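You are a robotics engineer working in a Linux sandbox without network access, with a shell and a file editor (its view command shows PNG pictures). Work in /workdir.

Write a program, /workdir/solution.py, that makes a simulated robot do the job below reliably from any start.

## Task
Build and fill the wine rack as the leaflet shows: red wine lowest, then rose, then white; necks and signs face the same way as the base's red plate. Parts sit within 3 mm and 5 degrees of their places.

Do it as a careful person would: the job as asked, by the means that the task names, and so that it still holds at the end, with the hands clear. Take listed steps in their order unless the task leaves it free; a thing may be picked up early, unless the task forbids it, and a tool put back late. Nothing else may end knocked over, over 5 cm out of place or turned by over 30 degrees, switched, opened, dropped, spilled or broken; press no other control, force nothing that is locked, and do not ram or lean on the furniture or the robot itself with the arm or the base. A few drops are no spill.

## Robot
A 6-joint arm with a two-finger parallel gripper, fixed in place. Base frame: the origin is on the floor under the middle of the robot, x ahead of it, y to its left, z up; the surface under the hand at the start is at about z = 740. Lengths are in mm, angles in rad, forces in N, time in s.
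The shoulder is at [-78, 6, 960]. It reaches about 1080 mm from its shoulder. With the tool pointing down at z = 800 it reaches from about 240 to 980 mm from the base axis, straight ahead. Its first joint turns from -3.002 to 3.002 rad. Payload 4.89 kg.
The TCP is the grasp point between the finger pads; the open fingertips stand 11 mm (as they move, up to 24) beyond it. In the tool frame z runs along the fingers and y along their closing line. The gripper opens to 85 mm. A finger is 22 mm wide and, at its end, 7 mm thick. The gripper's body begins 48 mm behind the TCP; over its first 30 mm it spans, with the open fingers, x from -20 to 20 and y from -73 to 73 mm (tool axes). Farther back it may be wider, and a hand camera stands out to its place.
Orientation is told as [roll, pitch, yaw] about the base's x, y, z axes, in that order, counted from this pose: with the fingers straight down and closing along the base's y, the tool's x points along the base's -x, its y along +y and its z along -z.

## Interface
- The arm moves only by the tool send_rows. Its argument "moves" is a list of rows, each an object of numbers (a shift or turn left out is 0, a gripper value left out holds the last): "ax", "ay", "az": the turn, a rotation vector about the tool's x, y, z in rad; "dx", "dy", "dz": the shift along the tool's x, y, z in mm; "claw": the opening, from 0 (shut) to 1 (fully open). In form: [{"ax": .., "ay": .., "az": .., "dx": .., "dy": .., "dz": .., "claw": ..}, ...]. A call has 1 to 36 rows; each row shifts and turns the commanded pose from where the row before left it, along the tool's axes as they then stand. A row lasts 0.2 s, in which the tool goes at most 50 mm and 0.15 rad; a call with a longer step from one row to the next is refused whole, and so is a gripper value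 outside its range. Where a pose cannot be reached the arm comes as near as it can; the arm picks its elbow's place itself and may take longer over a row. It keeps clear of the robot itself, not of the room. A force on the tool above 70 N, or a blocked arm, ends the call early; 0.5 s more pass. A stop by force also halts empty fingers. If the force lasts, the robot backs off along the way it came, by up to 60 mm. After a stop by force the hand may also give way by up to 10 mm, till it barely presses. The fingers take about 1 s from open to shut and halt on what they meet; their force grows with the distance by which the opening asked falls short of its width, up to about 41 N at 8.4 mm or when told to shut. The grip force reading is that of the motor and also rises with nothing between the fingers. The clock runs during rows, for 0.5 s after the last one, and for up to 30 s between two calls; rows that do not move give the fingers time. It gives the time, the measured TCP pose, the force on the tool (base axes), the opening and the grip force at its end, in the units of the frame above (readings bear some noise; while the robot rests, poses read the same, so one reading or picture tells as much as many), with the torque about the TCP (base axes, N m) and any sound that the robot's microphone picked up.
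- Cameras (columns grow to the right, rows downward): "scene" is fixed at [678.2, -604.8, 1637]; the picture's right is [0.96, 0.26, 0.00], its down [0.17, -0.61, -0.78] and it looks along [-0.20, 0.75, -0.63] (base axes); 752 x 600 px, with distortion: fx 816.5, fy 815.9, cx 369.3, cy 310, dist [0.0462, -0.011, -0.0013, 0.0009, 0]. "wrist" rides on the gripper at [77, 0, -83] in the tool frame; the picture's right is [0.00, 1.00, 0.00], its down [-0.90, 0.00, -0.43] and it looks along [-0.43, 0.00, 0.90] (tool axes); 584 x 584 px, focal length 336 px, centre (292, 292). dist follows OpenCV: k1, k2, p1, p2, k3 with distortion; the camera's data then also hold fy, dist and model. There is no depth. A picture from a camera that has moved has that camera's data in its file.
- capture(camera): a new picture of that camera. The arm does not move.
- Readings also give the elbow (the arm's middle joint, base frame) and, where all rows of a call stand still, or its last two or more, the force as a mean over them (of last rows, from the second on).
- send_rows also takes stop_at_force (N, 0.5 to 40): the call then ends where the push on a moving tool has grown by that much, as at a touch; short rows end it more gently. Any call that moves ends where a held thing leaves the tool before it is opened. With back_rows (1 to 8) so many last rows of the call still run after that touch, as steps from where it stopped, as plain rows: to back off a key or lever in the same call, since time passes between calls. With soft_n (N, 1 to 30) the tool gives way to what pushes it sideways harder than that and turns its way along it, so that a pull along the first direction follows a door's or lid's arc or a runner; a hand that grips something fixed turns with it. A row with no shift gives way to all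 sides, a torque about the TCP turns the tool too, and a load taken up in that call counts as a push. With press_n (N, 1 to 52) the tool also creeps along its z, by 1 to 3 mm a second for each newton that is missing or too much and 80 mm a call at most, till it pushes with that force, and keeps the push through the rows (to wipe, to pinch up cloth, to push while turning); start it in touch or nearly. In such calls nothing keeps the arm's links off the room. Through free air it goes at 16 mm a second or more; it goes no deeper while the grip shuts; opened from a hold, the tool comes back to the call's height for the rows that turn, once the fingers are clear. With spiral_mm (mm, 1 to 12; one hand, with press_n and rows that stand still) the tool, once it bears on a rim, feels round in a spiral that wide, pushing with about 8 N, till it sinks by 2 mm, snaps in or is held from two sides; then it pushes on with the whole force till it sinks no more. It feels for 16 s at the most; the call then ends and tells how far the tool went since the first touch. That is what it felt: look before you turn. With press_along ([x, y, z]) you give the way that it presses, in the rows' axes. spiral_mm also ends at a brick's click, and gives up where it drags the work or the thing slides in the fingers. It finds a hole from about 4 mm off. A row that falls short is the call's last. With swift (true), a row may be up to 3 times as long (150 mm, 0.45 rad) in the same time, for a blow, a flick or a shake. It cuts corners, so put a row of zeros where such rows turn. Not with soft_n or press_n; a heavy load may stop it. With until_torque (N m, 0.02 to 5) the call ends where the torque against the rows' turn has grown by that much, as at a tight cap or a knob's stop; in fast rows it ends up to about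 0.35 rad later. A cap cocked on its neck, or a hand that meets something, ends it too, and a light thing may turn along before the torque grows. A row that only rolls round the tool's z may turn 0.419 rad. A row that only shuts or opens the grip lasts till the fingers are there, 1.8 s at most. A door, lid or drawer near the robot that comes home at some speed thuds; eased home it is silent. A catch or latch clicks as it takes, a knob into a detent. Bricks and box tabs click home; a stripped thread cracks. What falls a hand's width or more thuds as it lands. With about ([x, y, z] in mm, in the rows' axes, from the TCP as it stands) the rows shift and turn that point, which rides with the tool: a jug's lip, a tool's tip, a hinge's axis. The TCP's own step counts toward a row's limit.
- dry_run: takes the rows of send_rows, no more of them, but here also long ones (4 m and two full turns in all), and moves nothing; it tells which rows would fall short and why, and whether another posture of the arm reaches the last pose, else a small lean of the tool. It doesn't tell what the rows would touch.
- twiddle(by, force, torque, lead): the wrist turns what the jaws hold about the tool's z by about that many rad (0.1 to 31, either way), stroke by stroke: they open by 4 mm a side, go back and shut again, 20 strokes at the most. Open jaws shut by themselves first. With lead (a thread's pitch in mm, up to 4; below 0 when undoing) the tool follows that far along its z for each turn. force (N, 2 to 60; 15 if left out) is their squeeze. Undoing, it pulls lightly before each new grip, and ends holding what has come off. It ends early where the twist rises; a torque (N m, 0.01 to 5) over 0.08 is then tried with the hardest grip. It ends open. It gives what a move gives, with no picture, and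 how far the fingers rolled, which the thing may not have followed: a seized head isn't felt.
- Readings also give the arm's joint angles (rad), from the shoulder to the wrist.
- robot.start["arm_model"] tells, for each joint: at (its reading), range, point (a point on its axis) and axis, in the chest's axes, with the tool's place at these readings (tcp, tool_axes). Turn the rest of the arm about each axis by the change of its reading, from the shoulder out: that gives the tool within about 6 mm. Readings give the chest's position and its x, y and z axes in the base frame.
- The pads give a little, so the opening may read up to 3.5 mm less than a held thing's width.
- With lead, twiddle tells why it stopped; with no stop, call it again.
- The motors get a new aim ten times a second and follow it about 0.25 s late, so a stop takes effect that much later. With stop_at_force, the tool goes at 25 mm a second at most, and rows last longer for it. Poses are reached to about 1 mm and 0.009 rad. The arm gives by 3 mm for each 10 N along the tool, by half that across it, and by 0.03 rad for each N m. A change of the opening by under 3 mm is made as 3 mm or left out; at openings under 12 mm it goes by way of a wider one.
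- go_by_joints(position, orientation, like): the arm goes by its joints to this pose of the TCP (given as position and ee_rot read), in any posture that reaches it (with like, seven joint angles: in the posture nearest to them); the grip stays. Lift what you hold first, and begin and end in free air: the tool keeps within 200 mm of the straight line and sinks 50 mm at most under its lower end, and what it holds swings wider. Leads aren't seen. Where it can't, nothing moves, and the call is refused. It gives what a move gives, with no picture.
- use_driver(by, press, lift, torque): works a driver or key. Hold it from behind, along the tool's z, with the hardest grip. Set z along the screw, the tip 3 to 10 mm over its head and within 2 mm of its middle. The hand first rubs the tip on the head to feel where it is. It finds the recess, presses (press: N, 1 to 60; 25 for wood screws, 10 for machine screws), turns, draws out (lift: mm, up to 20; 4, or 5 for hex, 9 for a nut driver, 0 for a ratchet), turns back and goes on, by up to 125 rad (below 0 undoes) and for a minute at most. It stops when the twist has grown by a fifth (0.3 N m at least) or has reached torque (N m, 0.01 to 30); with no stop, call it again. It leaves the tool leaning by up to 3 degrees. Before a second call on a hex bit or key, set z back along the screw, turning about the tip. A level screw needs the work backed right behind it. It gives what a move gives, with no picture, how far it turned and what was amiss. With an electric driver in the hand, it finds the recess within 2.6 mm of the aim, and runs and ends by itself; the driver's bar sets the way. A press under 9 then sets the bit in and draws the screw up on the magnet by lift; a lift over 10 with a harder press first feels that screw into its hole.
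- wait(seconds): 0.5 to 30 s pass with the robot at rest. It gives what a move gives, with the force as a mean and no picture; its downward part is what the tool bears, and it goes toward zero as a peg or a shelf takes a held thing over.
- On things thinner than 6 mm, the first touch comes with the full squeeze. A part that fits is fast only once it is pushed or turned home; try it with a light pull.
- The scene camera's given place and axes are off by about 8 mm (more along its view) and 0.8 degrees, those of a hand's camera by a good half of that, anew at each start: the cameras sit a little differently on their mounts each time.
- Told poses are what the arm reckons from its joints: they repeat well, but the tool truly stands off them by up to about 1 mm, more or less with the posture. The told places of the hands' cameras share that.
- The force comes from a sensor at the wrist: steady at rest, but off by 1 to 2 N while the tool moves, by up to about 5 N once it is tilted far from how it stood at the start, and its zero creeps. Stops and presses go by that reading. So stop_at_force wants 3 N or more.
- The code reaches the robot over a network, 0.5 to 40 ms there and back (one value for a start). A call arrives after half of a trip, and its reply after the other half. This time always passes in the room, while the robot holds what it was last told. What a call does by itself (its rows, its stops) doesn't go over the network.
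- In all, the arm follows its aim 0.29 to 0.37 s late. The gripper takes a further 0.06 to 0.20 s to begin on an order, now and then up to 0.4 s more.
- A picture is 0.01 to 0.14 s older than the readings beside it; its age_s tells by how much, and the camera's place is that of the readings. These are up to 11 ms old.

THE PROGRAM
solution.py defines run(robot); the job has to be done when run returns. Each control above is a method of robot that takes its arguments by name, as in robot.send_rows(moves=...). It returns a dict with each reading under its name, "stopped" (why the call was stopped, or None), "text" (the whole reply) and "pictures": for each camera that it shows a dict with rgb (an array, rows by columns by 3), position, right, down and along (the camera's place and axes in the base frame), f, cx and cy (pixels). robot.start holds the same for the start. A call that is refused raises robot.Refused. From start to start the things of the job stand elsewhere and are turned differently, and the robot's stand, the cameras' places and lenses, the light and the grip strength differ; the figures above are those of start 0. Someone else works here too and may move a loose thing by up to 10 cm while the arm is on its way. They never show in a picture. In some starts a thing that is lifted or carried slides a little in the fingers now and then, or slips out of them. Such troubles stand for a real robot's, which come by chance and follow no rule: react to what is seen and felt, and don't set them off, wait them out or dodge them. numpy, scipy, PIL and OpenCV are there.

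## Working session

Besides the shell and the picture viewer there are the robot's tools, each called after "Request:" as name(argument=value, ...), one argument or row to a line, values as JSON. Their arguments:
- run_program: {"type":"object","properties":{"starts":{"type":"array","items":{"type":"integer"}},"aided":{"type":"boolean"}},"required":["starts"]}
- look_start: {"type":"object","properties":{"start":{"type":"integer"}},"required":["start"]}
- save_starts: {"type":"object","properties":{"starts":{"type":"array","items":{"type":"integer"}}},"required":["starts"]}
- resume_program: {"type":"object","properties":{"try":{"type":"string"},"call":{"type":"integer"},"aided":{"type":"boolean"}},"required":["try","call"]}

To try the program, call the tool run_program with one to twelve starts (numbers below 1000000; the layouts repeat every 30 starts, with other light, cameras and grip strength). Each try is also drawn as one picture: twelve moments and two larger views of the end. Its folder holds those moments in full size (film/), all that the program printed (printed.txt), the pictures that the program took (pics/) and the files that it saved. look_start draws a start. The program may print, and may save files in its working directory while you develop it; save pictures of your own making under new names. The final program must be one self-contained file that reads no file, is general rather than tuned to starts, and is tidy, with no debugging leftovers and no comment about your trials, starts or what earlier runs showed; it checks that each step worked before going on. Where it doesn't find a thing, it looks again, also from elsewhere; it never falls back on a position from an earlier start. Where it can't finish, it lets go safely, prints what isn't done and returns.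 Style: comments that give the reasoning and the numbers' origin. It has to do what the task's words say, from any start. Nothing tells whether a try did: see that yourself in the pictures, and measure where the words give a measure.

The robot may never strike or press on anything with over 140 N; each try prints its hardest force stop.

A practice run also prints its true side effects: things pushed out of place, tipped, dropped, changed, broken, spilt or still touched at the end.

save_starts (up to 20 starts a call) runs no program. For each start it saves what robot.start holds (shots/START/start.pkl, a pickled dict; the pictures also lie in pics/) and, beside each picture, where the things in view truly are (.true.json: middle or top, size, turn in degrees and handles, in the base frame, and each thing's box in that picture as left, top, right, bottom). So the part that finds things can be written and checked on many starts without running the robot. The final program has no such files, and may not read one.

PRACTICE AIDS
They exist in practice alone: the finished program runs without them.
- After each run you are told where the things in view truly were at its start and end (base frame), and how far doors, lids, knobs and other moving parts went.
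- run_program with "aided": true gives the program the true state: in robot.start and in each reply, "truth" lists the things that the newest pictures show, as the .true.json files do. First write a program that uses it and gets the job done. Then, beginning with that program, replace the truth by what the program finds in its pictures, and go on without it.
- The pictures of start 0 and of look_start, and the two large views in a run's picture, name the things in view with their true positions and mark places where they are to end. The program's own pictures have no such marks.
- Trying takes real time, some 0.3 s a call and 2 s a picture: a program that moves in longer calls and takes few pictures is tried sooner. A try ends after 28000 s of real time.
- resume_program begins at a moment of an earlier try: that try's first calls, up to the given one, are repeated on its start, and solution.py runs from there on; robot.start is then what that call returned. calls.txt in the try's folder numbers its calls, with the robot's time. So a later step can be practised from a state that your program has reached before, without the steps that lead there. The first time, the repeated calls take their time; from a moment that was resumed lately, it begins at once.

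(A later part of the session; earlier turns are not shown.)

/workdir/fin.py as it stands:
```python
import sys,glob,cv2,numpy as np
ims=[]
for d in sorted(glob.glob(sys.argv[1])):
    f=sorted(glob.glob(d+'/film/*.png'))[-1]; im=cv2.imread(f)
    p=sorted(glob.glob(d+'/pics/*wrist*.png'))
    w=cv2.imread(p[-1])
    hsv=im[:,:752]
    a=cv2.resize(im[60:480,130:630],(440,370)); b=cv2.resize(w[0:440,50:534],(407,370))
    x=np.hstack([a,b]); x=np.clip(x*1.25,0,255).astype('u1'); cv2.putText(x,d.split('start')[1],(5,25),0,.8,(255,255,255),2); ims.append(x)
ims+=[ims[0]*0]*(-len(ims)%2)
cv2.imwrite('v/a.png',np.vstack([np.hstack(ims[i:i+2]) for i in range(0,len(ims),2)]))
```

```bash
cd /workdir && python fin.py 'runs/036*' && ls runs/036_start345 && cat runs/036_start345/printed.txt && ls runs/036_start345/film
```

```text
calls.txt
film
film.png
pics
printed.txt
solution.py
Setback: the arm was stopped: stopped in row 18: the held thing left the tool; the commanded pose is now the measured one.
The side board has slipped out.
Setback: the arm was stopped: stopped in row 31: the held thing left the tool; the commanded pose is now the measured one.
The side board has slipped out.
Stopped, as no side board can be brought to its place. Not done: side board, black sign, red sign.
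00_0s.png
01_21s.png
02_80s.png
03_112s.png
04_146s.png
05_213s.png
06_269s.png
07_379s.png
08_476s.png
09_587s.png
10_825s.png
11_901s.png
```

View /workdir/v/a.png

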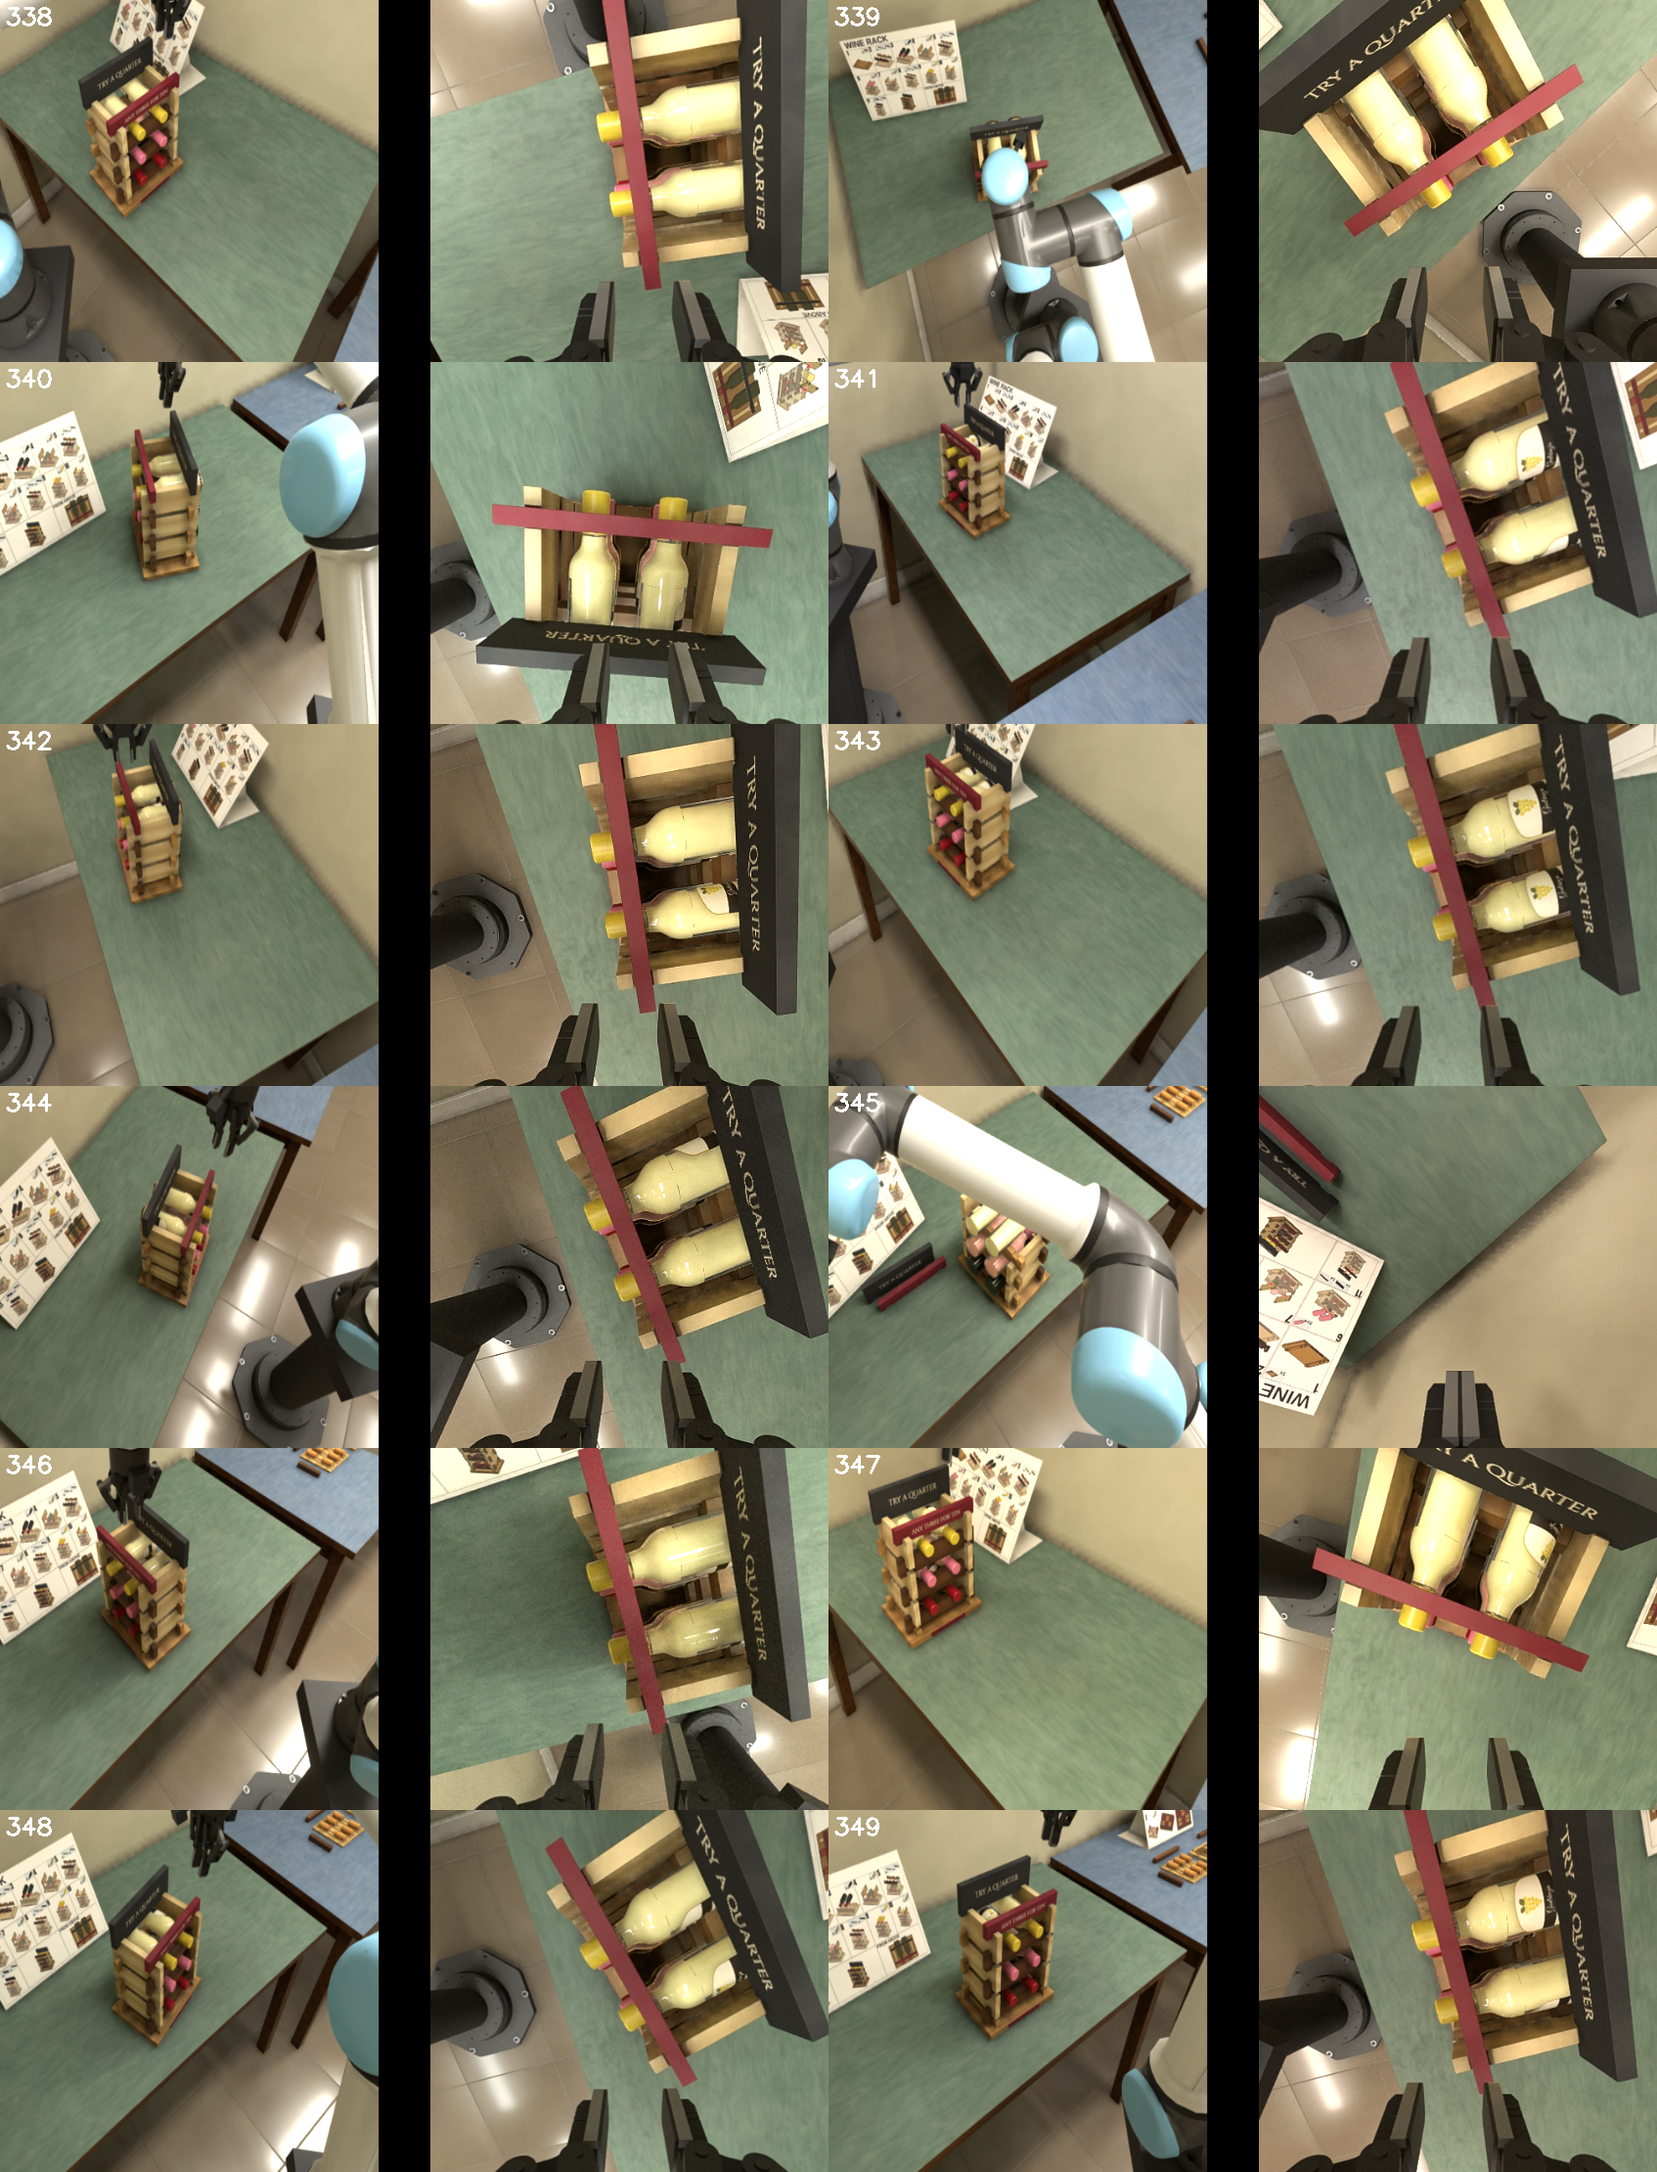

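```bash
cd /workdir && cat src/85_plan.py
```

```text
# ---------------------------------------------------------------- the leaflet

LEVEL_PITCH, RAIL_Z, BOARD_Z, BOTTLE_Z = 78.0, 24.0, 48.0, 72.0  # from the notches' and cradles' depths
BOTTLE_FOOT_Y = 102.0  # measured in the leaflet's drawing from above


def leaflet_steps(base):
    """The kinds of part in their order, each with its place in the base's axes (front is -y).

    Of two like parts the farther goes first, so that the hand need not reach over the other.
    """
    far = 1.0 if base.pose[:3, 0] @ (base.middle - HUB) > 0 else -1.0
    steps = []
    for level, wine in enumerate(WINES):
        z = level * LEVEL_PITCH
        steps += [("oak rail", level_frame(0, RAIL_Y, z + RAIL_Z, 0)),
                  ("dark rail", level_frame(0, -RAIL_Y, z + RAIL_Z, 0))]
        steps += [(wine, frame((side * CRADLE_X, BOTTLE_FOOT_Y, z + BOTTLE_Z), turn(EX * np.pi / 2)))
                  for side in (far, -far)]
        steps += [("side board", level_frame(side * BOARD_X, 0, z + BOARD_Z, np.pi / 2)) for side in (far, -far)]
    top = len(WINES) * LEVEL_PITCH + RAIL_Z
    return steps + [("black sign", level_frame(0, RAIL_Y, top, 0)), ("red sign", level_frame(0, -RAIL_Y, top, 0))]


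# ---------------------------------------------------------------- grasps

BACK = 85.0  # the empty hand comes in from this far along its fingers
LEAVE = 45.0  # and draws back this far after letting go
HOVER = 34.0  # a part is measured this high over its place; the deepest joint overlaps by 20 mm
# `pose` is the tool's in the part's axes as the hand comes in, `held` once the pads have squared the part.
Grasp = collections.namedtuple("Grasp", "cost pose held opening width")


def pinch(cost, centre, axes, opening, width, roll=0.0):
    """A grasp with the pads' working middle, 12 mm beyond the TCP, at this point."""
    rolled = turn(EX * roll) @ axes
    return Grasp(cost, frame(centre - 12 * rolled[:, 2], rolled), frame(centre - 12 * axes[:, 2], axes), opening, width)


def turned(grasp, by):
    return grasp._replace(pose=by @ grasp.pose, held=by @ grasp.held)


def top_grasps(thing):
    """Across a bar's thickness, from above, with the camera toward -x: it sees about 95 mm along the bar."""
    if "sign" in thing.kind:  # a sign has no notch on top, so its end must show
        places = [(-30, 0), (-48, 1), (-66, 3)]
    elif thing.kind == "side board":
        places = [(0, 0), (-25, 1), (12, 1)]
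    else:  # a rail is full height only between its cradles and beside its notches
        places = [(0, 0), (-70, 4)]
    # A style is the grip's depth, the opening, the roll and a cost; the shallow one fits between close neighbours.
    # Beyond the reach of the upright hand it rolls over the bar, which then tips into the pads.
    styles = [(10, 29, 0, 0), (4, 23, 0, 2.5)] + [
        (7, (THICK + 24 * np.sin(roll)) / np.cos(roll) + 9, side * roll, 4 + 10 * roll)
        for roll in np.radians([12, 22, 32, 40]) for side in (-1, 1)]
    for (x, extra), lean, (deep, opening, roll, odd) in itertools.product(
            places, np.radians([0, 15, -15, 30, -30, 45, -45]), styles):
        if roll == 0 or abs(lean) < 0.3:
            yield pinch(extra + odd + 4 * abs(lean), np.array([x, 0, thing.high[2] - deep]),
                        turn(EY * lean) @ DOWN, opening, THICK, roll)


def under_grasps(thing):
    """For a bar that has landed upside down."""
    return [turned(grasp, upside_down(thing)) for grasp in top_grasps(thing)]


def side_grasps(thing):
    """Across the height of a bar that lies on its side, where both of its edges are straight.

    The fingertips' lowest corner stays 3 mm short of the far face, or more where the bar leans.
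    """
    places = {"side board": (25, 72)}.get(thing.kind, (35, 66, 108) if "sign" in thing.kind else (72, 108))
    height, sideways = thing.high[2], np.array([EX, EZ, -EY]).T
    for x, lean, spin, (reach, spare, odd) in itertools.product(
            (0, *places, *np.negative(places)), np.radians([0, 22, -22, 45, -45]), (0, np.pi),
            ((5, 13, 0), (5, 7, 1.5), (1, 8, 2.5), (-2, 7, 4))):
        axes = turn(EZ * lean) @ sideways @ turn(EZ * spin)
        tip = (reach - 11 * abs(np.sin(lean))) / np.cos(lean)
        centre = np.array([x, 0, height / 2]) + (tip + 12 - fingertip(height)) * axes[:, 2]
        if abs(lean) < 0.5 or reach > 0:
            yield pinch(abs(x) / 30 + odd, centre, axes, height + spare, height)


def body_grasps(_):
    """Across a bottle's body near its centre of weight, at an angle to its axis.

    The steeper the angle, the higher the grasp must be for the palm to pass the shoulder.
    The camera is on the side where the bottle slants away from it.
    """
    for (angle, z, cost), (opening, odd) in itertools.product(
            [(90, 80, 0), (76, 84, 0.2), (62, 88, 0.4), (53, 96, 1.2), (45, 100, 2), (104, 76, 0.5), (118, 72, 1)],
            [(74, 0), (60, 3)]):
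        for spin in [0] * (angle <= 90) + [np.pi] * (angle >= 90):
            axes = turn(-EY * np.radians(angle)) @ DOWN @ turn(EZ * spin)
            yield pinch(cost + odd, z * EZ + 9 * axes[:, 2], axes, opening, 2 * BOTTLE_R)


def cap_grasps(_):
    """Only to move a standing bottle, whose weight then hangs below the pads.

    The arm reaches farthest with the hand about 65 degrees off the vertical, and with the fingertips.
    """
    for angle, short in itertools.product(np.radians([0, 15, 30, 45, 60, 70]), (0, 6)):
        axes = turn(-EY * angle) @ DOWN
        yield pinch(3 * angle + short / 3, 166 * EZ - short * axes[:, 2], axes, 50, 2 * CAP_R)


def cleat_grasps(_):
    """On a cleat of the base, with the fingertips 3 mm over its plate."""
    for y, lean, yaw in itertools.product((0, 25, -25), np.radians([0, 20, -20]), (np.pi / 2, -np.pi / 2)):
        yield pinch(abs(y) / 25 + 4 * abs(lean), np.array([BOARD_X, y, PLATE + 15 + 10 * abs(lean)]),
                    turn(EZ * yaw) @ turn(EY * lean) @ DOWN, 30, THICK)


def end_holds(part, along, way, floor):
    """Holds that slide a part this way over the table; `along` is its length's direction.

    A pinch on its very end could not carry it, but can drag it; the hand may lean along it, for reach or to
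    clear the rack. A push with the shut fingers, which begins 5 mm short of it, needs no room beside it.
    """
    across, corners = np.cross(EZ, along), part.corners()
    half, top, low = (part.high - part.low).max() / 2, corners[:, 2].max(), part.middle[2] - 6
    if part.is_bottle:
        ends = [(half - 14, low, 2 * CAP_R), (16 - half, low, 2 * BOTTLE_R)]
    else:
        ends = [(end * (half - 6), top - 20, np.ptp(corners @ across)) for end in (1, -1)]
    holds = [(2 * abs(lean), out * along, tips, lean, release_opening(width), width)
             for out, tips, width in ends for lean in np.radians([0, 30, -30, 55, -55]) if part.level]
    if abs(way @ along) > 0.9:
        holds += [(2 + abs(aside) / 4, aside * across - (half + 16) * way, tips, 0, 1, 0)
                  for aside in (0, 4, -4) for tips in (low + 2, top - 12)]
    for (cost, offset, tips, lean, opening, width), spin in itertools.product(holds, (0, np.pi)):
        x, y, _ = part.middle + offset
        axes = turn(EZ * (np.arctan2(along[1], along[0]) + spin)) @ turn(EY * lean) @ DOWN
        tool = backed(frame((x, y, max(tips, floor + 4 + 11 * abs(np.sin(lean)))), axes), fingertip(width))
        yield Grasp(cost, inverse(part.pose) @ tool, None, opening, width)


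@functools.lru_cache(maxsize=None)
def grasps(kind, *families):
    """These families' grasps, or those that can set a part in the rack; the best first."""
    thing, found = Thing(kind, np.eye(4)), []
    for family in families or [body_grasps if thing.is_bottle else top_grasps]:
        for grasp in family(thing):
            points, gaps = hand_points(round(grasp.width))
            # Only the pads may touch the part; and nearer than 25 mm to the lens it would fill the picture.
            if (thing.distance(apply(grasp.held, points[gaps > PAD_GAP])).min() > 0
                    and thing.distance(apply(grasp.held, MOUNT[:3, 3])) > 25):
                found += [grasp, turned(grasp, HALF_TURN)] if "sign" in kind else [grasp]
    return sorted(found, key=lambda grasp: grasp.cost)


def alike(thing):
    """The turns about its own z that leave a part as it was."""
    if thing.is_bottle:
        return [frame(axes=turn(EZ * angle)) for angle in np.radians(np.arange(0, 360, 12))]
    return [np.eye(4)] if "sign" in thing.kind else [np.eye(4), HALF_TURN]


# A way to rest on the table: the moves that the rack is then still away, the part's
# own direction that points up, the grasps that bring it there and those that lead on.
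Rest = collections.namedtuple("Rest", "moves up grasps onward")


def rests(kind):
    """A fallen bar can't be set upright in one go, as a finger would be under it. With the hand
    slanted along it, it is stood on its end; there a slanted grasp across its thickness is free."""
    final = grasps(kind)
    handy = [grasp for grasp in final if grasp.cost < 2.5]
    if kind in WINES:
        return [Rest(1, -EX, final, handy), Rest(2, EZ, grasps(kind, cap_grasps), handy + grasps(kind, cap_grasps))]

    def slanted(options):
        return [grasp for grasp in options if abs(grasp.held[0, 2]) > 0.6 and grasp.cost < 4.5]

    side, under = grasps(kind, side_grasps), grasps(kind, under_grasps)
    signs = (1, -1) if "sign" in kind else (1,)
    return ([Rest(1, EZ, final, handy)]
            + [Rest(2, sign * EX, grasps(kind, side_grasps, under_grasps), slanted(final)) for sign in signs]
            + [Rest(3, sign * EY, side, slanted(side)) for sign in signs] + [Rest(3, -EZ, under, slanted(under))])


def lifting_grasps(part):
    """All grasps that can take a part up as it is. A lying bottle would swing round in a grip on its cap."""
    if part.is_bottle:
        return grasps(part.kind, body_grasps, cap_grasps) if part.upright else grasps(part.kind)
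    return grasps(part.kind, top_grasps, side_grasps, under_grasps)


def backed(tool, by):
    """The pose drawn back along the fingers."""
    return shifted(tool, -by * tool[:3, 2])


def release_opening(width):
    """With 5.5 mm a side the fingers are clear of the part, and still of its neighbours in the rack."""
    return width + 11


# ---------------------------------------------------------------- choosing the next move

# A stretch of a move: its cost, the loose things in its way, and the room that it needs.
Leg = collections.namedtuple("Leg", "cost blockers sweep")
NO_LEG = Leg(np.inf, [], None)
# A part's move to a goal pose; `place` is set if that is in the rack.
Move = collections.namedtuple("Move", "cost part grasp goal place legs", defaults=(None,) * 4 + ((),))
NO_MOVE = Move(np.inf)
DETOUR = 9.0  # the cost of an extra move, on the scale on which a 15 degree lean costs 1


def cheapest(moves):
    return min([NO_MOVE, *moves], key=lambda move: move.cost)


class Track:
    """The room that a thing needs as it is slid over the table, with some to spare."""

    def __init__(self, thing, by, spare):
        shares = np.linspace(0, 1, int(norm(by) / 20) + 2)[1:]
        self.points = np.vstack([apply(thing.pose, load_points(thing.kind)) + share * by for share in shares])
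        self.spare = spare

    def to(self, thing):
        return thing.distance(self.points).min() - self.spare


class Planner(Scout):
    """Chooses what to move next, by which grasp, and where to."""

    def __init__(self, robot):
        super().__init__(robot)
        self.shunned = []  # tool poses that were tried and failed
        self.in_reach = {}  # parts that the full rack leaves within reach, with the pose checked

    @property
    def leaflet(self):
        return [t for t in self.things if t.kind == "leaflet"]

    @property
    def fixed(self):
        return self.rack + self.leaflet

    @property
    def loose(self):
        fixed = self.fixed
        return [t for t in self.things if t not in fixed]

    def steps_done(self):
        """For each step of the leaflet, the part that sits at its place, or None."""
        return [next((part for part, taken in self.built.items() if np.allclose(place, taken)), None)
                for _, place in leaflet_steps(self.base)]

    def steps_left(self):
        return [step for step, part in zip(leaflet_steps(self.base), self.steps_done()) if not part]

    def leg(self, tool, back, opening, part, fixed, loose, margin=0.0):
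        """The cost of coming to a tool pose along the fingers and leaving it upward, or the reverse.

        A margin below zero is for checking a move once it is under way: the spare room may then be used up.
        """
        if tool[2, 2] > 0.02 or any(np.all(np.less(gap(tool, other), (6, 0.1))) for other in self.shunned):
            return NO_LEG
        along = straight(tool, -back * tool[:3, 2])
        up = along and straight(tool, HOVER * EZ)
        if not up:
            return NO_LEG
        path = along + up[1:]
        sweep = Sweep(path, opening)
        if sweep.lowest.min() < self.table.z + min(margin, 0):
            return NO_LEG
        room = min(sweep.to_walls(self.table), sweep.to_robot() - 4)  # the way out may take the hand 4 mm nearer
        for thing in fixed:
            room = room if room < margin or thing is part else min(room, sweep.to(thing))
        if room < margin:
            return NO_LEG
        rooms = {thing: sweep.to(thing) for thing in loose if thing is not part}
        blockers = [thing for thing in rooms if rooms[thing] < min(margin, 0)]
        room = min([room] + [r for r in rooms.values() if r >= 0])
        # The hand's shape is known to about 3 mm: room for thrice that, and 4 mm over the table, is free of cost.
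        tight = max(0, 9 - room) / 3 + max(0, self.table.z + 4 - sweep.lowest.min()) / 4
        strained = min(max(map(strain, path)), np.inf if margin >= 0 else DETOUR)
        return Leg(tight + strained + DETOUR * len(blockers), blockers, sweep)

    def best_put(self, part, goal, held, width, fixed, loose, margin=0.0):
        """The best leg to set a part at the goal, and the turn of the part that it takes."""
        best = (NO_LEG, None)
        for spin in alike(part):
            tool = goal @ spin @ held
            uneven = 4 * abs(tool[2, 1])  # a level grip lets go evenly
            if uneven < best[0].cost:
                leg = self.leg(tool, LEAVE, release_opening(width), part, fixed, loose, margin)
                if leg.cost + uneven < best[0].cost:
                    best = (leg._replace(cost=leg.cost + uneven), spin)
        return best

    def best_pick(self, part, grasp, fixed, loose, margin=0.0):
        """The best leg to take a part by a grasp, and that grasp as turned for it."""
        best = (NO_LEG, None)
        for spin in alike(part):
            tool = part.pose @ spin @ grasp.pose
            uneven = 4 * abs(tool[2, 1]) * part.is_bottle
            if uneven < best[0].cost:
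                leg = self.leg(tool, BACK, grasp.opening, part, fixed, loose, margin)
                if leg.cost + uneven < best[0].cost:
                    best = (leg._replace(cost=leg.cost + uneven), turned(grasp, spin))
        return best

    def best_move(self, parts, goal, options, picks=None):
        """The cheapest move of one of the parts to the goal; `picks` keeps results for further goals."""
        best, fixed, loose, picks = NO_MOVE, self.fixed, self.loose, {} if picks is None else picks
        points = apply(goal, load_points(parts[0].kind))
        there = [t for t in loose if t.distance(points).min() < 3]
        hindering = {part: over(part, loose) + [t for t in there if t is not part]
                     for part in parts if not over(part, fixed)}
        for (k, grasp), part in itertools.product(enumerate(options), hindering):
            # What the rack would shut off is used up first.
            bias = grasp.cost + (2.0 if part in self.in_reach else 0.0) + DETOUR * len(hindering[part])
            if bias >= best.cost:
                continue
            if (k, part) not in picks:
                picks[k, part] = self.best_pick(part, grasp, fixed, loose)
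            pick, chosen = picks[k, part]
            if bias + pick.cost < best.cost:
                put, _ = self.best_put(part, goal, grasp.held, grasp.width, fixed, loose)
                if bias + pick.cost + put.cost < best.cost:
                    legs = pick._replace(blockers=hindering[part] + pick.blockers), put
                    best = Move(bias + pick.cost + put.cost, part, chosen, goal, None, legs)
        return best

    def can_take(self, part, options, obstacles, margin):
        """Whether a part can be taken by one of these grasps with so much room to spare."""
        spins = alike(part)[::2 if part.is_bottle and part.upright else 1]
        return not over(part, obstacles) and any(
            self.leg(part.pose @ spin @ grasp.pose, BACK, grasp.opening, part, obstacles, [], margin).cost < 4
            for grasp in options for spin in spins)

    def fixed_after(self, steps):
        """What will stand fast once these steps are done."""
        return self.fixed + [Thing(kind, self.base.pose @ place) for kind, place in steps]

    def free_spots(self, part, up):
        """Poses on the table for a part with this side up, the roomiest and handiest first."""
        low, cell = self.table.hull.min(0), 10.0
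        grid = np.dstack(np.meshgrid(*map(np.arange, low, self.table.hull.max(0), (cell, cell)), indexing="ij"))
        points = np.dstack([grid, np.full(grid.shape[:2], self.table.z + 15)])
        inside = np.array([self.table.inside(p) for p in grid.reshape(-1, 2)]).reshape(grid.shape[:2])
        # Keep well off the edge, over which a thing could roll or topple, and off the growing rack.
        clear = np.min([inside - (10 if up[2] else 60)] + [t.distance(points) - (45 if t is self.base else 0)
                                                           for t in self.things if t is not part], 0)
        yaws = [0.0] if part.is_bottle and up[2] else np.radians(np.arange(0, 360, 30))
        centres = grid[::3, ::3].reshape(-1, 2)
        reach = norm(centres - HUB[:2])
        scored = []
        for yaw in yaws:
            pose = level_frame(0, 0, self.table.z, yaw) @ part.resting(up)
            cells = np.round((centres[:, None] + apply(pose, load_points(part.kind))[:, :2] - low) / cell).astype(int)
            room = clear[tuple(np.clip(cells, 0, np.array(clear.shape) - 1).transpose(2, 0, 1))].min(1)
            # An open finger needs 24 mm; the arm is freest to lean the hand about 620 mm from its first axis.
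            score = np.minimum(room, 90) - 0.15 * np.abs(reach - 620)
            score[(room < 24) | (reach < 380) | (reach > 900)] = -np.inf
            for _ in range(12 if len(yaws) > 1 else 40):
                k = score.argmax()
                if score[k] > -np.inf:
                    scored.append((score[k], shifted(pose, [*centres[k], 0])))
                    score[norm(centres - centres[k]) < 65] = -np.inf
        return [pose for _, pose in sorted(scored, key=lambda item: -item[0])]

    def move_aside(self, part, rest, good):
        """A move of the part to a rest on a free spot of which `good` approves."""
        best, picks, tried = NO_MOVE, {}, 0
        if part.is_bottle and rest.up[2] and not part.upright:  # it would swing round in a grip on its cap
            return NO_MOVE
        for count, spot in enumerate(self.free_spots(part, rest.up)):
            move = self.best_move([part], spot, rest.grasps, picks)
            if all(pick.cost == np.inf for pick, _ in picks.values()):
                break
            if move.cost < best.cost - 1 and good(Thing(part.kind, spot)):
                best = move
            tried += best.cost < np.inf
            if tried > 12 or (tried > 5 and not best.legs[1].blockers) or count > 80:  # later spots are poorer
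                break
        return best

    def stow(self, part, steps, sweeps=()):
        """A move of the part to where it is out of these sweeps' way and stays within reach.

        It stands upright there if it can; a bar is not left on its end.
        """
        full = self.fixed_after(steps)
        ways = rests(part.kind)[::-1] if part.is_bottle else [rest for rest in rests(part.kind) if not rest.up[0]]
        for rest in ways:
            move = self.move_aside(part, rest, lambda thing: all(sweep.to(thing) > 10 for sweep in sweeps)
                                   and self.can_take(thing, rest.onward, full, 10))
            if move.cost < np.inf:
                return move
        return NO_MOVE

    def detour(self, parts, goal, best):
        """A move on the table after which a part allows a grasp that its place needs, if that beats `best`."""
        fixed, loose, kind = self.fixed, self.loose, parts[0].kind
        finals = [(grasp.cost + self.best_put(parts[0], goal, grasp.held, grasp.width, fixed, [])[0].cost, grasp)
                  for grasp in grasps(kind)]
        least = min(cost for cost, _ in finals)
        handy = [grasp for cost, grasp in finals if cost < least + 3]
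        for rest, part in itertools.product(rests(kind), parts):
            others = fixed + [t for t in loose if t is not part]
            onward = handy if rest.moves == 1 else grasps(kind) if part.is_bottle else rest.onward
            if least + rest.moves * DETOUR < best.cost:
                move = self.move_aside(part, rest, lambda thing: self.can_take(thing, onward, others, 3))
                best = cheapest([best, move._replace(cost=move.cost + least + rest.moves * DETOUR)])
        return best

    def base_move(self, steps):
        """The shortest drag of the base that brings all its places within reach, if they are not."""
        base, loose, leaflet = self.base, self.loose, self.leaflet
        upper = [(Thing(kind, np.eye(4)), place) for kind, place in steps[-8:] if kind not in WINES]

        def serves(pose):
            return all(any(grasp.cost + self.best_put(part, pose @ place, grasp.held, THICK, leaflet, [])[0].cost < 5
                           for grasp in grasps(part.kind) if grasp.cost < 4) for part, place in upper[::-1])

        best = NO_MOVE
        for angle in [] if serves(base.pose) else bearing(base.middle) + np.radians([0, 20, -20, 40, -40, 60, -60]):
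            way = -np.array([np.cos(angle), np.sin(angle), 0])
            far = next((d for d in range(25, 351, 25) if serves(shifted(base.pose, d * way))), None)
            if far is None or min(map(self.table.inside, base.corners() + far * way)) < 20:
                continue
            track, goal = Track(base, far * way, 10), shifted(base.pose, far * way)
            if any(track.to(t) < 0 for t in leaflet):
                continue
            slide = Leg(far / 50, [t for t in loose if track.to(t) < 0], track)
            for grasp in grasps("base", cleat_grasps):
                bias = slide.cost + DETOUR * len(slide.blockers) + grasp.cost
                if bias < best.cost:
                    pick, chosen = self.best_pick(base, grasp, leaflet, loose)
                    put = self.leg(goal @ chosen.held, LEAVE, grasp.opening, base, leaflet, loose) if chosen else NO_LEG
                    legs = pick, put, slide
                    best = cheapest([best, Move(bias + pick.cost + put.cost, base, chosen, goal, None, legs)])
        return best

    def shoves(self, part):
        """Slides that free a part for a grasp, from a neighbour or from afar; in each direction the shortest."""
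        length, others = part.pose[:3, 2 if part.is_bottle else 0], [t for t in self.things if t is not part]
        options = [grasp for grasp in lifting_grasps(part) if grasp.cost < 7]
        if abs(length[2]) > 0.3 or part.moves > 5 or self.can_take(part, options, others, 0):
            return
        firm = [t for t in others if t in self.fixed or t.is_bottle]  # loose bars may be nudged
        along = unit(length * [1, 1, 0])

        def frees(by):
            there, track = Thing(part.kind, shifted(part.pose, by)), Track(part, by, -2)
            return (min(map(self.table.inside, there.corners())) > 20 and all(track.to(t) > 0 for t in firm)
                    and self.can_take(there, options, others, 5))

        for angle in np.radians(np.arange(0, 360, 45)):
            way = turn(EZ * angle) @ along
            holds = [(hold, self.leg(part.pose @ hold.pose, BACK, hold.opening, None, self.things, []).cost)
                     for hold in end_holds(part, along, way, self.table.z)]
            holds = [(hold, cost) for hold, cost in holds if cost < np.inf]
            far = next((far for far in (45, 80, 115, 155) if holds and frees(far * way)), None)
            for hold, cost in holds if far else []:
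                path = straight(part.pose @ hold.pose, far * way)
                sweeps = [Sweep(path, hold.opening), Track(part, far * way, -2)] if path else []
                nudged = [t for t in others if any(sweep.to(t) < 0 for sweep in sweeps)]
                if path and not any(t in firm for t in nudged):
                    yield Move(hold.cost + cost + far / 50 + 4 * len(nudged), part, hold, shifted(part.pose, far * way))

    def endangered(self, steps):
        """The later parts that the next step would put out of reach."""
        for part in self.loose:
            if part in self.in_reach and gap(self.in_reach[part], part.pose)[0] < 5:
                continue
            self.in_reach.pop(part, None)
            options = lifting_grasps(part)
            last = max([k for k, step in enumerate(steps) if step[0] == part.kind], default=0)
            if self.can_take(part, options, self.fixed_after(steps[:last]), 5):
                self.in_reach[part] = part.pose
            elif (part.kind != steps[0][0] and not self.can_take(part, options, self.fixed_after(steps[:1]), 5)
                  and self.can_take(part, options, self.fixed, 0)):
                yield part

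    def step_move(self, kind, place):
        """The move that does a step, or the first of several that lead there."""
        goal, parts = self.base.pose @ place, [t for t in self.loose if t.kind == kind]
        # A part that is on the rack already goes first, as it is in the others' way.
        parts = [t for t in parts if over(self.base, [t]) or t.middle[2] > self.table.z + 125] or parts
        faced = [t for t in parts if t.faced]
        move = self.best_move(faced, goal, grasps(kind))._replace(place=place) if faced else NO_MOVE
        return self.detour(parts, goal, move) if move.cost > DETOUR + 2 else move

    def next_move(self, steps):
        """The next move toward the first of these steps, which may be one that only clears the way."""
        move = NO_MOVE if self.built else self.base_move(steps)
        for part in list(self.endangered(steps)):
            move = move if move.cost < np.inf or part.moves > 3 else self.stow(part, steps)
        move = move if move.cost < np.inf else self.step_move(*steps[0])
        sweeps = []
        for _ in range(4):
            blockers = [thing for leg in move.legs for thing in leg.blockers]
            if not blockers:
                return move
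            sweeps += [leg.sweep for leg in move.legs]
            move = self.stow(blockers[0], steps, sweeps)
        return NO_MOVE

    def slides(self, move):
        """Whether the thing stays on the table all the way."""
        return move.part is self.base or move.grasp.held is None

    def passable(self, move):
        """Whether the arm has ways to the part, with it to the goal, and away; shuns the end at which it has none."""
        part, grasp = move.part, move.grasp
        pick = part.pose @ grasp.pose
        if not self.space.route(self.arm.pose, backed(pick, BACK), grasp.opening):
            self.shunned.append(pick)
            return False
        if self.slides(move):
            return True
        _, spin = self.best_put(part, move.goal, grasp.held, grasp.width, self.fixed, self.loose)
        put = move.goal @ spin @ grasp.held
        space, load = Space(self.table, [t for t in self.things if t is not part]), (part, inverse(grasp.held))
        after = Space(self.table, space.things + [Thing(part.kind, move.goal)])
        if (space.route(shifted(pick, HOVER * EZ), shifted(put, HOVER * EZ), grasp.width, load)
                and after.exits(backed(put, LEAVE), release_opening(grasp.width), None, 0.0)):
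            return True
        self.shunned.append(put if space.exits(shifted(pick, HOVER * EZ), grasp.width, load, 0.0) else pick)
        return False

    def choose(self, steps):
        """The next move for which the arm has a way. Only if there is none may the hand pass the table's edge."""
        wanted = [t for t in self.loose if t.kind == steps[0][0]]
        for leeway in (0.0, 30.0, 70.0):
            self.table.leeway = leeway
            for _ in range(12):
                if wanted:
                    move = self.next_move(steps)
                else:  # it may be hidden under another
                    move = cheapest(self.stow(t, steps) for t in self.loose if not t.level)
                for parts in (wanted, self.loose) if wanted else ():
                    move = move if move.cost < np.inf else cheapest(shove for t in parts for shove in self.shoves(t))
                if move.cost == np.inf:
                    break
                if self.passable(move):
                    return move
        return NO_MOVE
```

```bash
cd /workdir && cat src/90_job.py | head -420
```

```text
# ---------------------------------------------------------------- doing the job

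IN_HAND = np.array([3, 0.7, 2, 0.004, 0.04, 0.004])  # a part can slide and turn along the pads, hardly across
PATIENCE = 24  # moves and setbacks allowed for one step of the leaflet
TOUCH, PUSH = 8.0, 20.0  # N: to find the seat, and to get a part down a chamfer on which it sticks


class GiveUp(Exception):
    """The job cannot be finished."""


class Builder(Planner):
    """Carries out the planner's moves and checks each stage."""

    def __init__(self, robot):
        super().__init__(robot)
        self.move = None  # the move in hand
        self.puts = 0  # how often the held part was tried at its goal

    def holds(self):
        return -4.5 < self.arm.opening - self.move.grasp.width < 2  # the pads give by up to 3.5 mm

    def view_from_above(self, thing, near=None):
        """A picture from where the hand is clear of the bottles; the slant lets a side face show."""
        height = max(self.table.z + 380 - thing.middle[2], 260)
        return self.view_of(thing.middle, 70 * unit((HUB - thing.middle) * [1, 1, 0]) + height * EZ, near)

    def pick(self):
        """Looks from above, then from close by, feels its way in and grips the part."""
        part, grasp = self.move.part, self.move.grasp
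        views = self.view_from_above(part, joints_for(backed(part.pose @ grasp.pose, BACK)))
        if views:
            self.confirm(part, views)
            self.inspect(views)
        if not self.travel(backed(part.pose @ grasp.pose, BACK), grasp.opening):
            self.shunned.append(part.pose @ grasp.pose)
            raise Setback(f"there is no way to the {part.kind}")
        self.confirm(part, views + [self.look()])
        tool = part.pose @ grasp.pose
        self.arm.line(backed(tool, BACK - 25))
        met = self.arm.feel(tool)
        if not met:
            self.arm.grip(0)
        print("   gripped", met, self.arm.opening, self.arm.reading["grasp_force"], self.arm.force, np.round(gap(tool, self.arm.pose), 3))  #DEV
        if met or not self.holds():
            self.shunned.append(tool)
            self.arm.grip(grasp.opening)
            self.arm.line(backed(tool, BACK), pace=0.3)
            raise Setback(f"the grip on the {part.kind} failed", part.middle)
        return tool

    def lift(self, tool):
        """Takes up the gripped part. What the hand missed `tool` by stays in the grip, except across the pads."""
        miss = inverse(self.arm.pose) @ tool
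        miss = frame(miss[:3, 3] * [1, 0, 1], turn(turn_of(miss[:3, :3]) * EY))
        self.things.remove(self.move.part)
        self.move.part.moves += 1
        self.load, self.puts = (self.move.part, miss @ inverse(self.move.grasp.held)), 0
        up = self.space.rise(self.arm.pose, self.arm.opening, self.load, HOVER)
        self.arm.line(shifted(self.arm.pose, up), pace=0.2)

    def measure_grip(self, view):
        """Fits the held part in a picture; if it has slid far, it is sought first.

        The edge of a bottle's label can pass for its foot. So its fit also starts from
        further along it, and that one wins which accounts for the most edge points.
        """
        part, axes = self.load[0], view.tool[:3, :3]
        expected, fits = Thing(part.kind, part.pose), []
        along, widths, slides = expected.pose[:3, 2], (4, 2.5, 1.5, 1), [0]
        if part.is_bottle:
            view, widths, slides = view.over_palm(), (6, *widths), [0, -18, 18, -36, 36]
        for slid, ranges in [(0, {})] + [(s, {0: 13, 2: 12, 4: 0.12}) for s in slides] + [(0, {0: 24, 2: 18, 4: 0.3})]:
            part.pose = shifted(expected.pose, slid * along)
            if ranges:
                snap([part], [view], [], ranges, axes)
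            refine([[part]], [view], [], IN_HAND, axes, widths=widths)
            share = support(part, [view], [])[0]
            merit = np.sum(matches(part, [view], [])[0] - 0.3) if part.is_bottle else share
            fits.append((merit * (0.95 if ranges else 1), share, part.pose))
            if share > 0.82 and not part.is_bottle:
                break
        _, share, part.pose = max(fits, key=lambda fit: fit[0])
        slid = (part.middle - expected.middle) @ along
        if part.is_bottle and abs(slid) < 3:  # along itself, the fit is no better than the one before
            part.pose = shifted(part.pose, -0.5 * slid * along)
        print("   in hand", [round(float(f[0]), 2) for f in fits], round(share, 2), np.round(axes.T @ (part.middle - expected.middle), 2), np.round(axes.T @ turn_of(part.pose[:3, :3] @ expected.pose[:3, :3].T), 3))  #DEV
        if not self.holds() or share < (0.56 if part.is_bottle else 0.47):  # right fits have 0.7 or more
            raise Setback(f"the {part.kind} is not in the fingers as it was")
        self.load = (part, inverse(view.tool) @ part.pose)

    def sight(self):
        """One picture measures both the held part and the rack, so the arm's and the camera's errors cancel."""
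        view = self.look()
        self.measure_grip(view)
        if self.move.place is not None and self.support(self.rack, [view])[1] > 40:
            self.confirm(self.base, [view])
        return view

    def put(self):
        """Sets the held part down at the move's goal, which for a place in the rack follows the base."""
        part, place, width = self.load[0], self.move.place, self.move.grasp.width
        self.puts += 1

        def goal():
            return self.move.goal if place is None else self.base.pose @ place

        def tool(height):
            return shifted(goal() @ spin @ inverse(self.load[1]), height * EZ)

        leg, spin = self.best_put(part, goal(), inverse(self.load[1]), width, self.fixed, self.loose, -1.5)
        if spin is None or leg.blockers:
            raise Setback(f"there is no room to set the {part.kind} down")
        # A first look from high above shows whether anything was moved near the goal.
        for way in self.space.exits(tool(HOVER), width, self.load, BOTTLE_LENGTH)[:1]:
            if self.travel(arm_points(way[-1])[0]):
                self.inspect([self.sight()])
        if not self.travel(tool(HOVER)):
            self.shunned.append(tool(0))
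            raise Setback(f"there is no way to set the {part.kind} down")
        # On a chamfer it stands 4 mm high. As the height can be 3 mm off, the last go leaves that to the camera.
        for allowed in (3.2, 3.2, 6.0):
            self.sight()
            if self.leg(tool(0), LEAVE, release_opening(width), part, self.things, [], -3.0).cost == np.inf:
                raise Setback(f"the {part.kind} has slid too far in the fingers")
            print("   off", np.round(tool(HOVER)[:3, 3] - self.arm.pose[:3, 3], 2), round(gap(tool(HOVER), self.arm.pose)[1], 4))  #DEV
            # From just over the deepest joint to 4 mm below the seat, as the arm gives by 3 mm for each 10 N.
            self.arm.line(tool(26), pace=0.2)
            self.arm.feel(tool(-4), 2.0, TOUCH)
            print("   down", np.round(self.arm.pose[:3, 3] - tool(0)[:3, 3], 2), self.arm.force)  #DEV
            if place is not None and not part.is_bottle and self.arm.pose[2, 3] > tool(2.5)[2, 3]:
                self.arm.feel(tool(-8), 2.0, PUSH)
                print("   pushed", np.round(self.arm.pose[:3, 3] - tool(0)[:3, 3], 2), self.arm.force)  #DEV
            if self.arm.pose[2, 3] < tool(allowed)[2, 3]:
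                break
            self.arm.line(tool(HOVER), pace=0.2)
        else:
            raise Setback(f"the {part.kind} does not go home", goal()[:3, 3])
        part.pose, part.level = goal() @ spin, place is None
        self.let_go()
        if place is None:
            self.confirm(part, self.view_from_above(part) or [self.look()])
        else:
            views = self.view_of(part.middle, 260 * EZ) or [self.look()]
            self.confirm(self.base, views)
            self.steady(views)
            part.pose, self.built[part] = goal() @ spin, place
            self.audit(views, part)

    def let_go(self):
        """Opens the fingers and draws them back."""
        self.arm.grip(release_opening(self.move.grasp.width))
        self.things.append(self.load[0])
        self.load = None
        self.arm.line(backed(self.arm.pose, LEAVE), pace=0.3)

    def put_back(self):
        """Lowers the held part by feel onto a free spot, or else where it is; returns the place."""
        part, width = self.load[0], self.move.grasp.width
        ups = [rest.up for rest in sorted(rests(part.kind), key=lambda rest: abs(rest.up[0]))]  # on end last
        for spot in (spot for up in ups for spot in self.free_spots(part, up)[:40]):
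            leg, spin = self.best_put(part, spot, inverse(self.load[1]), width, self.fixed, self.loose)
            if spin is not None and not leg.blockers:
                if self.travel(shifted(spot @ spin @ inverse(self.load[1]), 70 * EZ)):
                    break
        while not self.arm.feel(shifted(self.arm.pose, -100 * EZ)) and self.arm.pose[2, 3] > self.table.z + 30:
            pass
        part.pose, part.level = self.arm.pose @ self.load[1], False
        square(part, self.table)
        self.let_go()
        return part.middle

    def slide(self):
        """Slides the base by its cleat, or a part by its end, over the table."""
        part, start = self.move.part, self.arm.pose
        self.arm.feel(shifted(start, self.move.goal[:3, 3] - part.pose[:3, 3]), 5.0, PUSH)
        part.pose = shifted(part.pose, (self.arm.pose - start)[:3, 3] * [1, 1, 0])
        part.moves += 1
        self.arm.grip(self.move.grasp.opening)
        self.arm.line(backed(self.arm.pose, LEAVE), pace=0.3)
        if part is self.base:
            self.confirm(part, self.view_from_above(part) or [self.look()])
        else:  # its neighbour may have come along
            self.search(part.middle)

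    def advance(self):
        """Makes one move toward the leaflet's next step."""
        if self.base is None:
            self.take_stock()
        if self.base is None:
            raise GiveUp("the base was not found")
        self.ensure_faced(self.base)
        steps = self.steps_left()
        kind = steps[0][0]
        if not any(t.kind == kind for t in self.loose):
            self.take_stock()
        for thing in [t for t in self.loose if t.kind == kind and abs(t.pose[2, 1]) < 0.3]:
            self.ensure_faced(thing)
        self.move = self.choose(steps)
        if self.move.cost == np.inf:  # the model may be out of date
            self.shunned.clear()
            self.take_stock()
            steps = self.steps_left()
            self.move = self.choose(steps)
        if self.move.cost == np.inf:
            done = self.steps_done()
            later = [part for part in done[done.index(None):] if part]
            if not later:
                raise GiveUp(f"no {kind} can be brought to its place")
            del self.built[later[-1]]  # it may be in the way of a part that has to be set again
            return
        print(" ==", len(self.built), self.move.part.kind, self.move.place is not None, "t", round(self.arm.reading["clock"]), "cost", round(self.move.cost, 2), round(self.move.grasp.cost, 2), self.move.goal[2, :3].round())  #DEV
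        tool = self.pick()
        if self.slides(self.move):
            self.slide()
        else:
            self.lift(tool)
            self.put()

    def recover(self, setback):
        """Finds out what is in the hand and what has changed on the table."""
        place = setback.place
        if self.load:
            self.arm.grip(0)
            if self.arm.opening < 8:  # half of the thinnest part
                print(f"The {self.load[0].kind} has slipped out.")
                place, self.load = self.arm.pose[:3, 3], None
                self.arm.robot.wait(seconds=3)  # for it to stop rolling
        elif self.arm.reading["grasp_force"] > 10 and self.arm.opening > 8:  # stopped while dragging the base
            self.arm.grip(release_opening(self.arm.opening))
        if place is not None:
            self.search(place)

    def build(self):
        """Works through the leaflet. A held part has two tries at its goal before it is put back."""
        setback, most, tries = None, -1, 0
        while not self.base or self.steps_left() or setback:
            most, tries = (len(self.built), 0) if len(self.built) > most else (most, tries + 1)
            if tries > PATIENCE:
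                raise GiveUp("too many tries have failed")
            try:
                if setback:
                    self.recover(setback)
                elif not self.load:
                    self.advance()
                elif self.puts < 2 and self.holds():
                    self.put()
                else:
                    self.search(self.put_back())
                setback = None
            except Setback as new:
                print(f"Setback: {new}.")
                print("   at", len(self.built), self.arm.pose[:3, 3].round(), self.arm.opening)  #DEV
                setback = new

    def withdraw(self):
        """Puts down what is held, and takes the hand up into free air."""
        if self.load:
            self.put_back()
        for way in self.space.exits(self.arm.pose, self.arm.opening, None, UNSEEN)[:1]:
            self.travel(arm_points(way[-1])[0])


def run(robot):
    builder = Builder(robot)
    try:
        builder.build()
        print("The rack is built and filled.")
    except (GiveUp, robot.Refused) as reason:
        left = [kind for kind, _ in builder.steps_left()] if builder.base else ["everything"]
        print(f"Stopped, as {reason}. Not done: {', '.join(left)}.")
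    try:
        builder.withdraw()
    except Setback as setback:
        print(f"The hand may not be clear: {setback}.")
```

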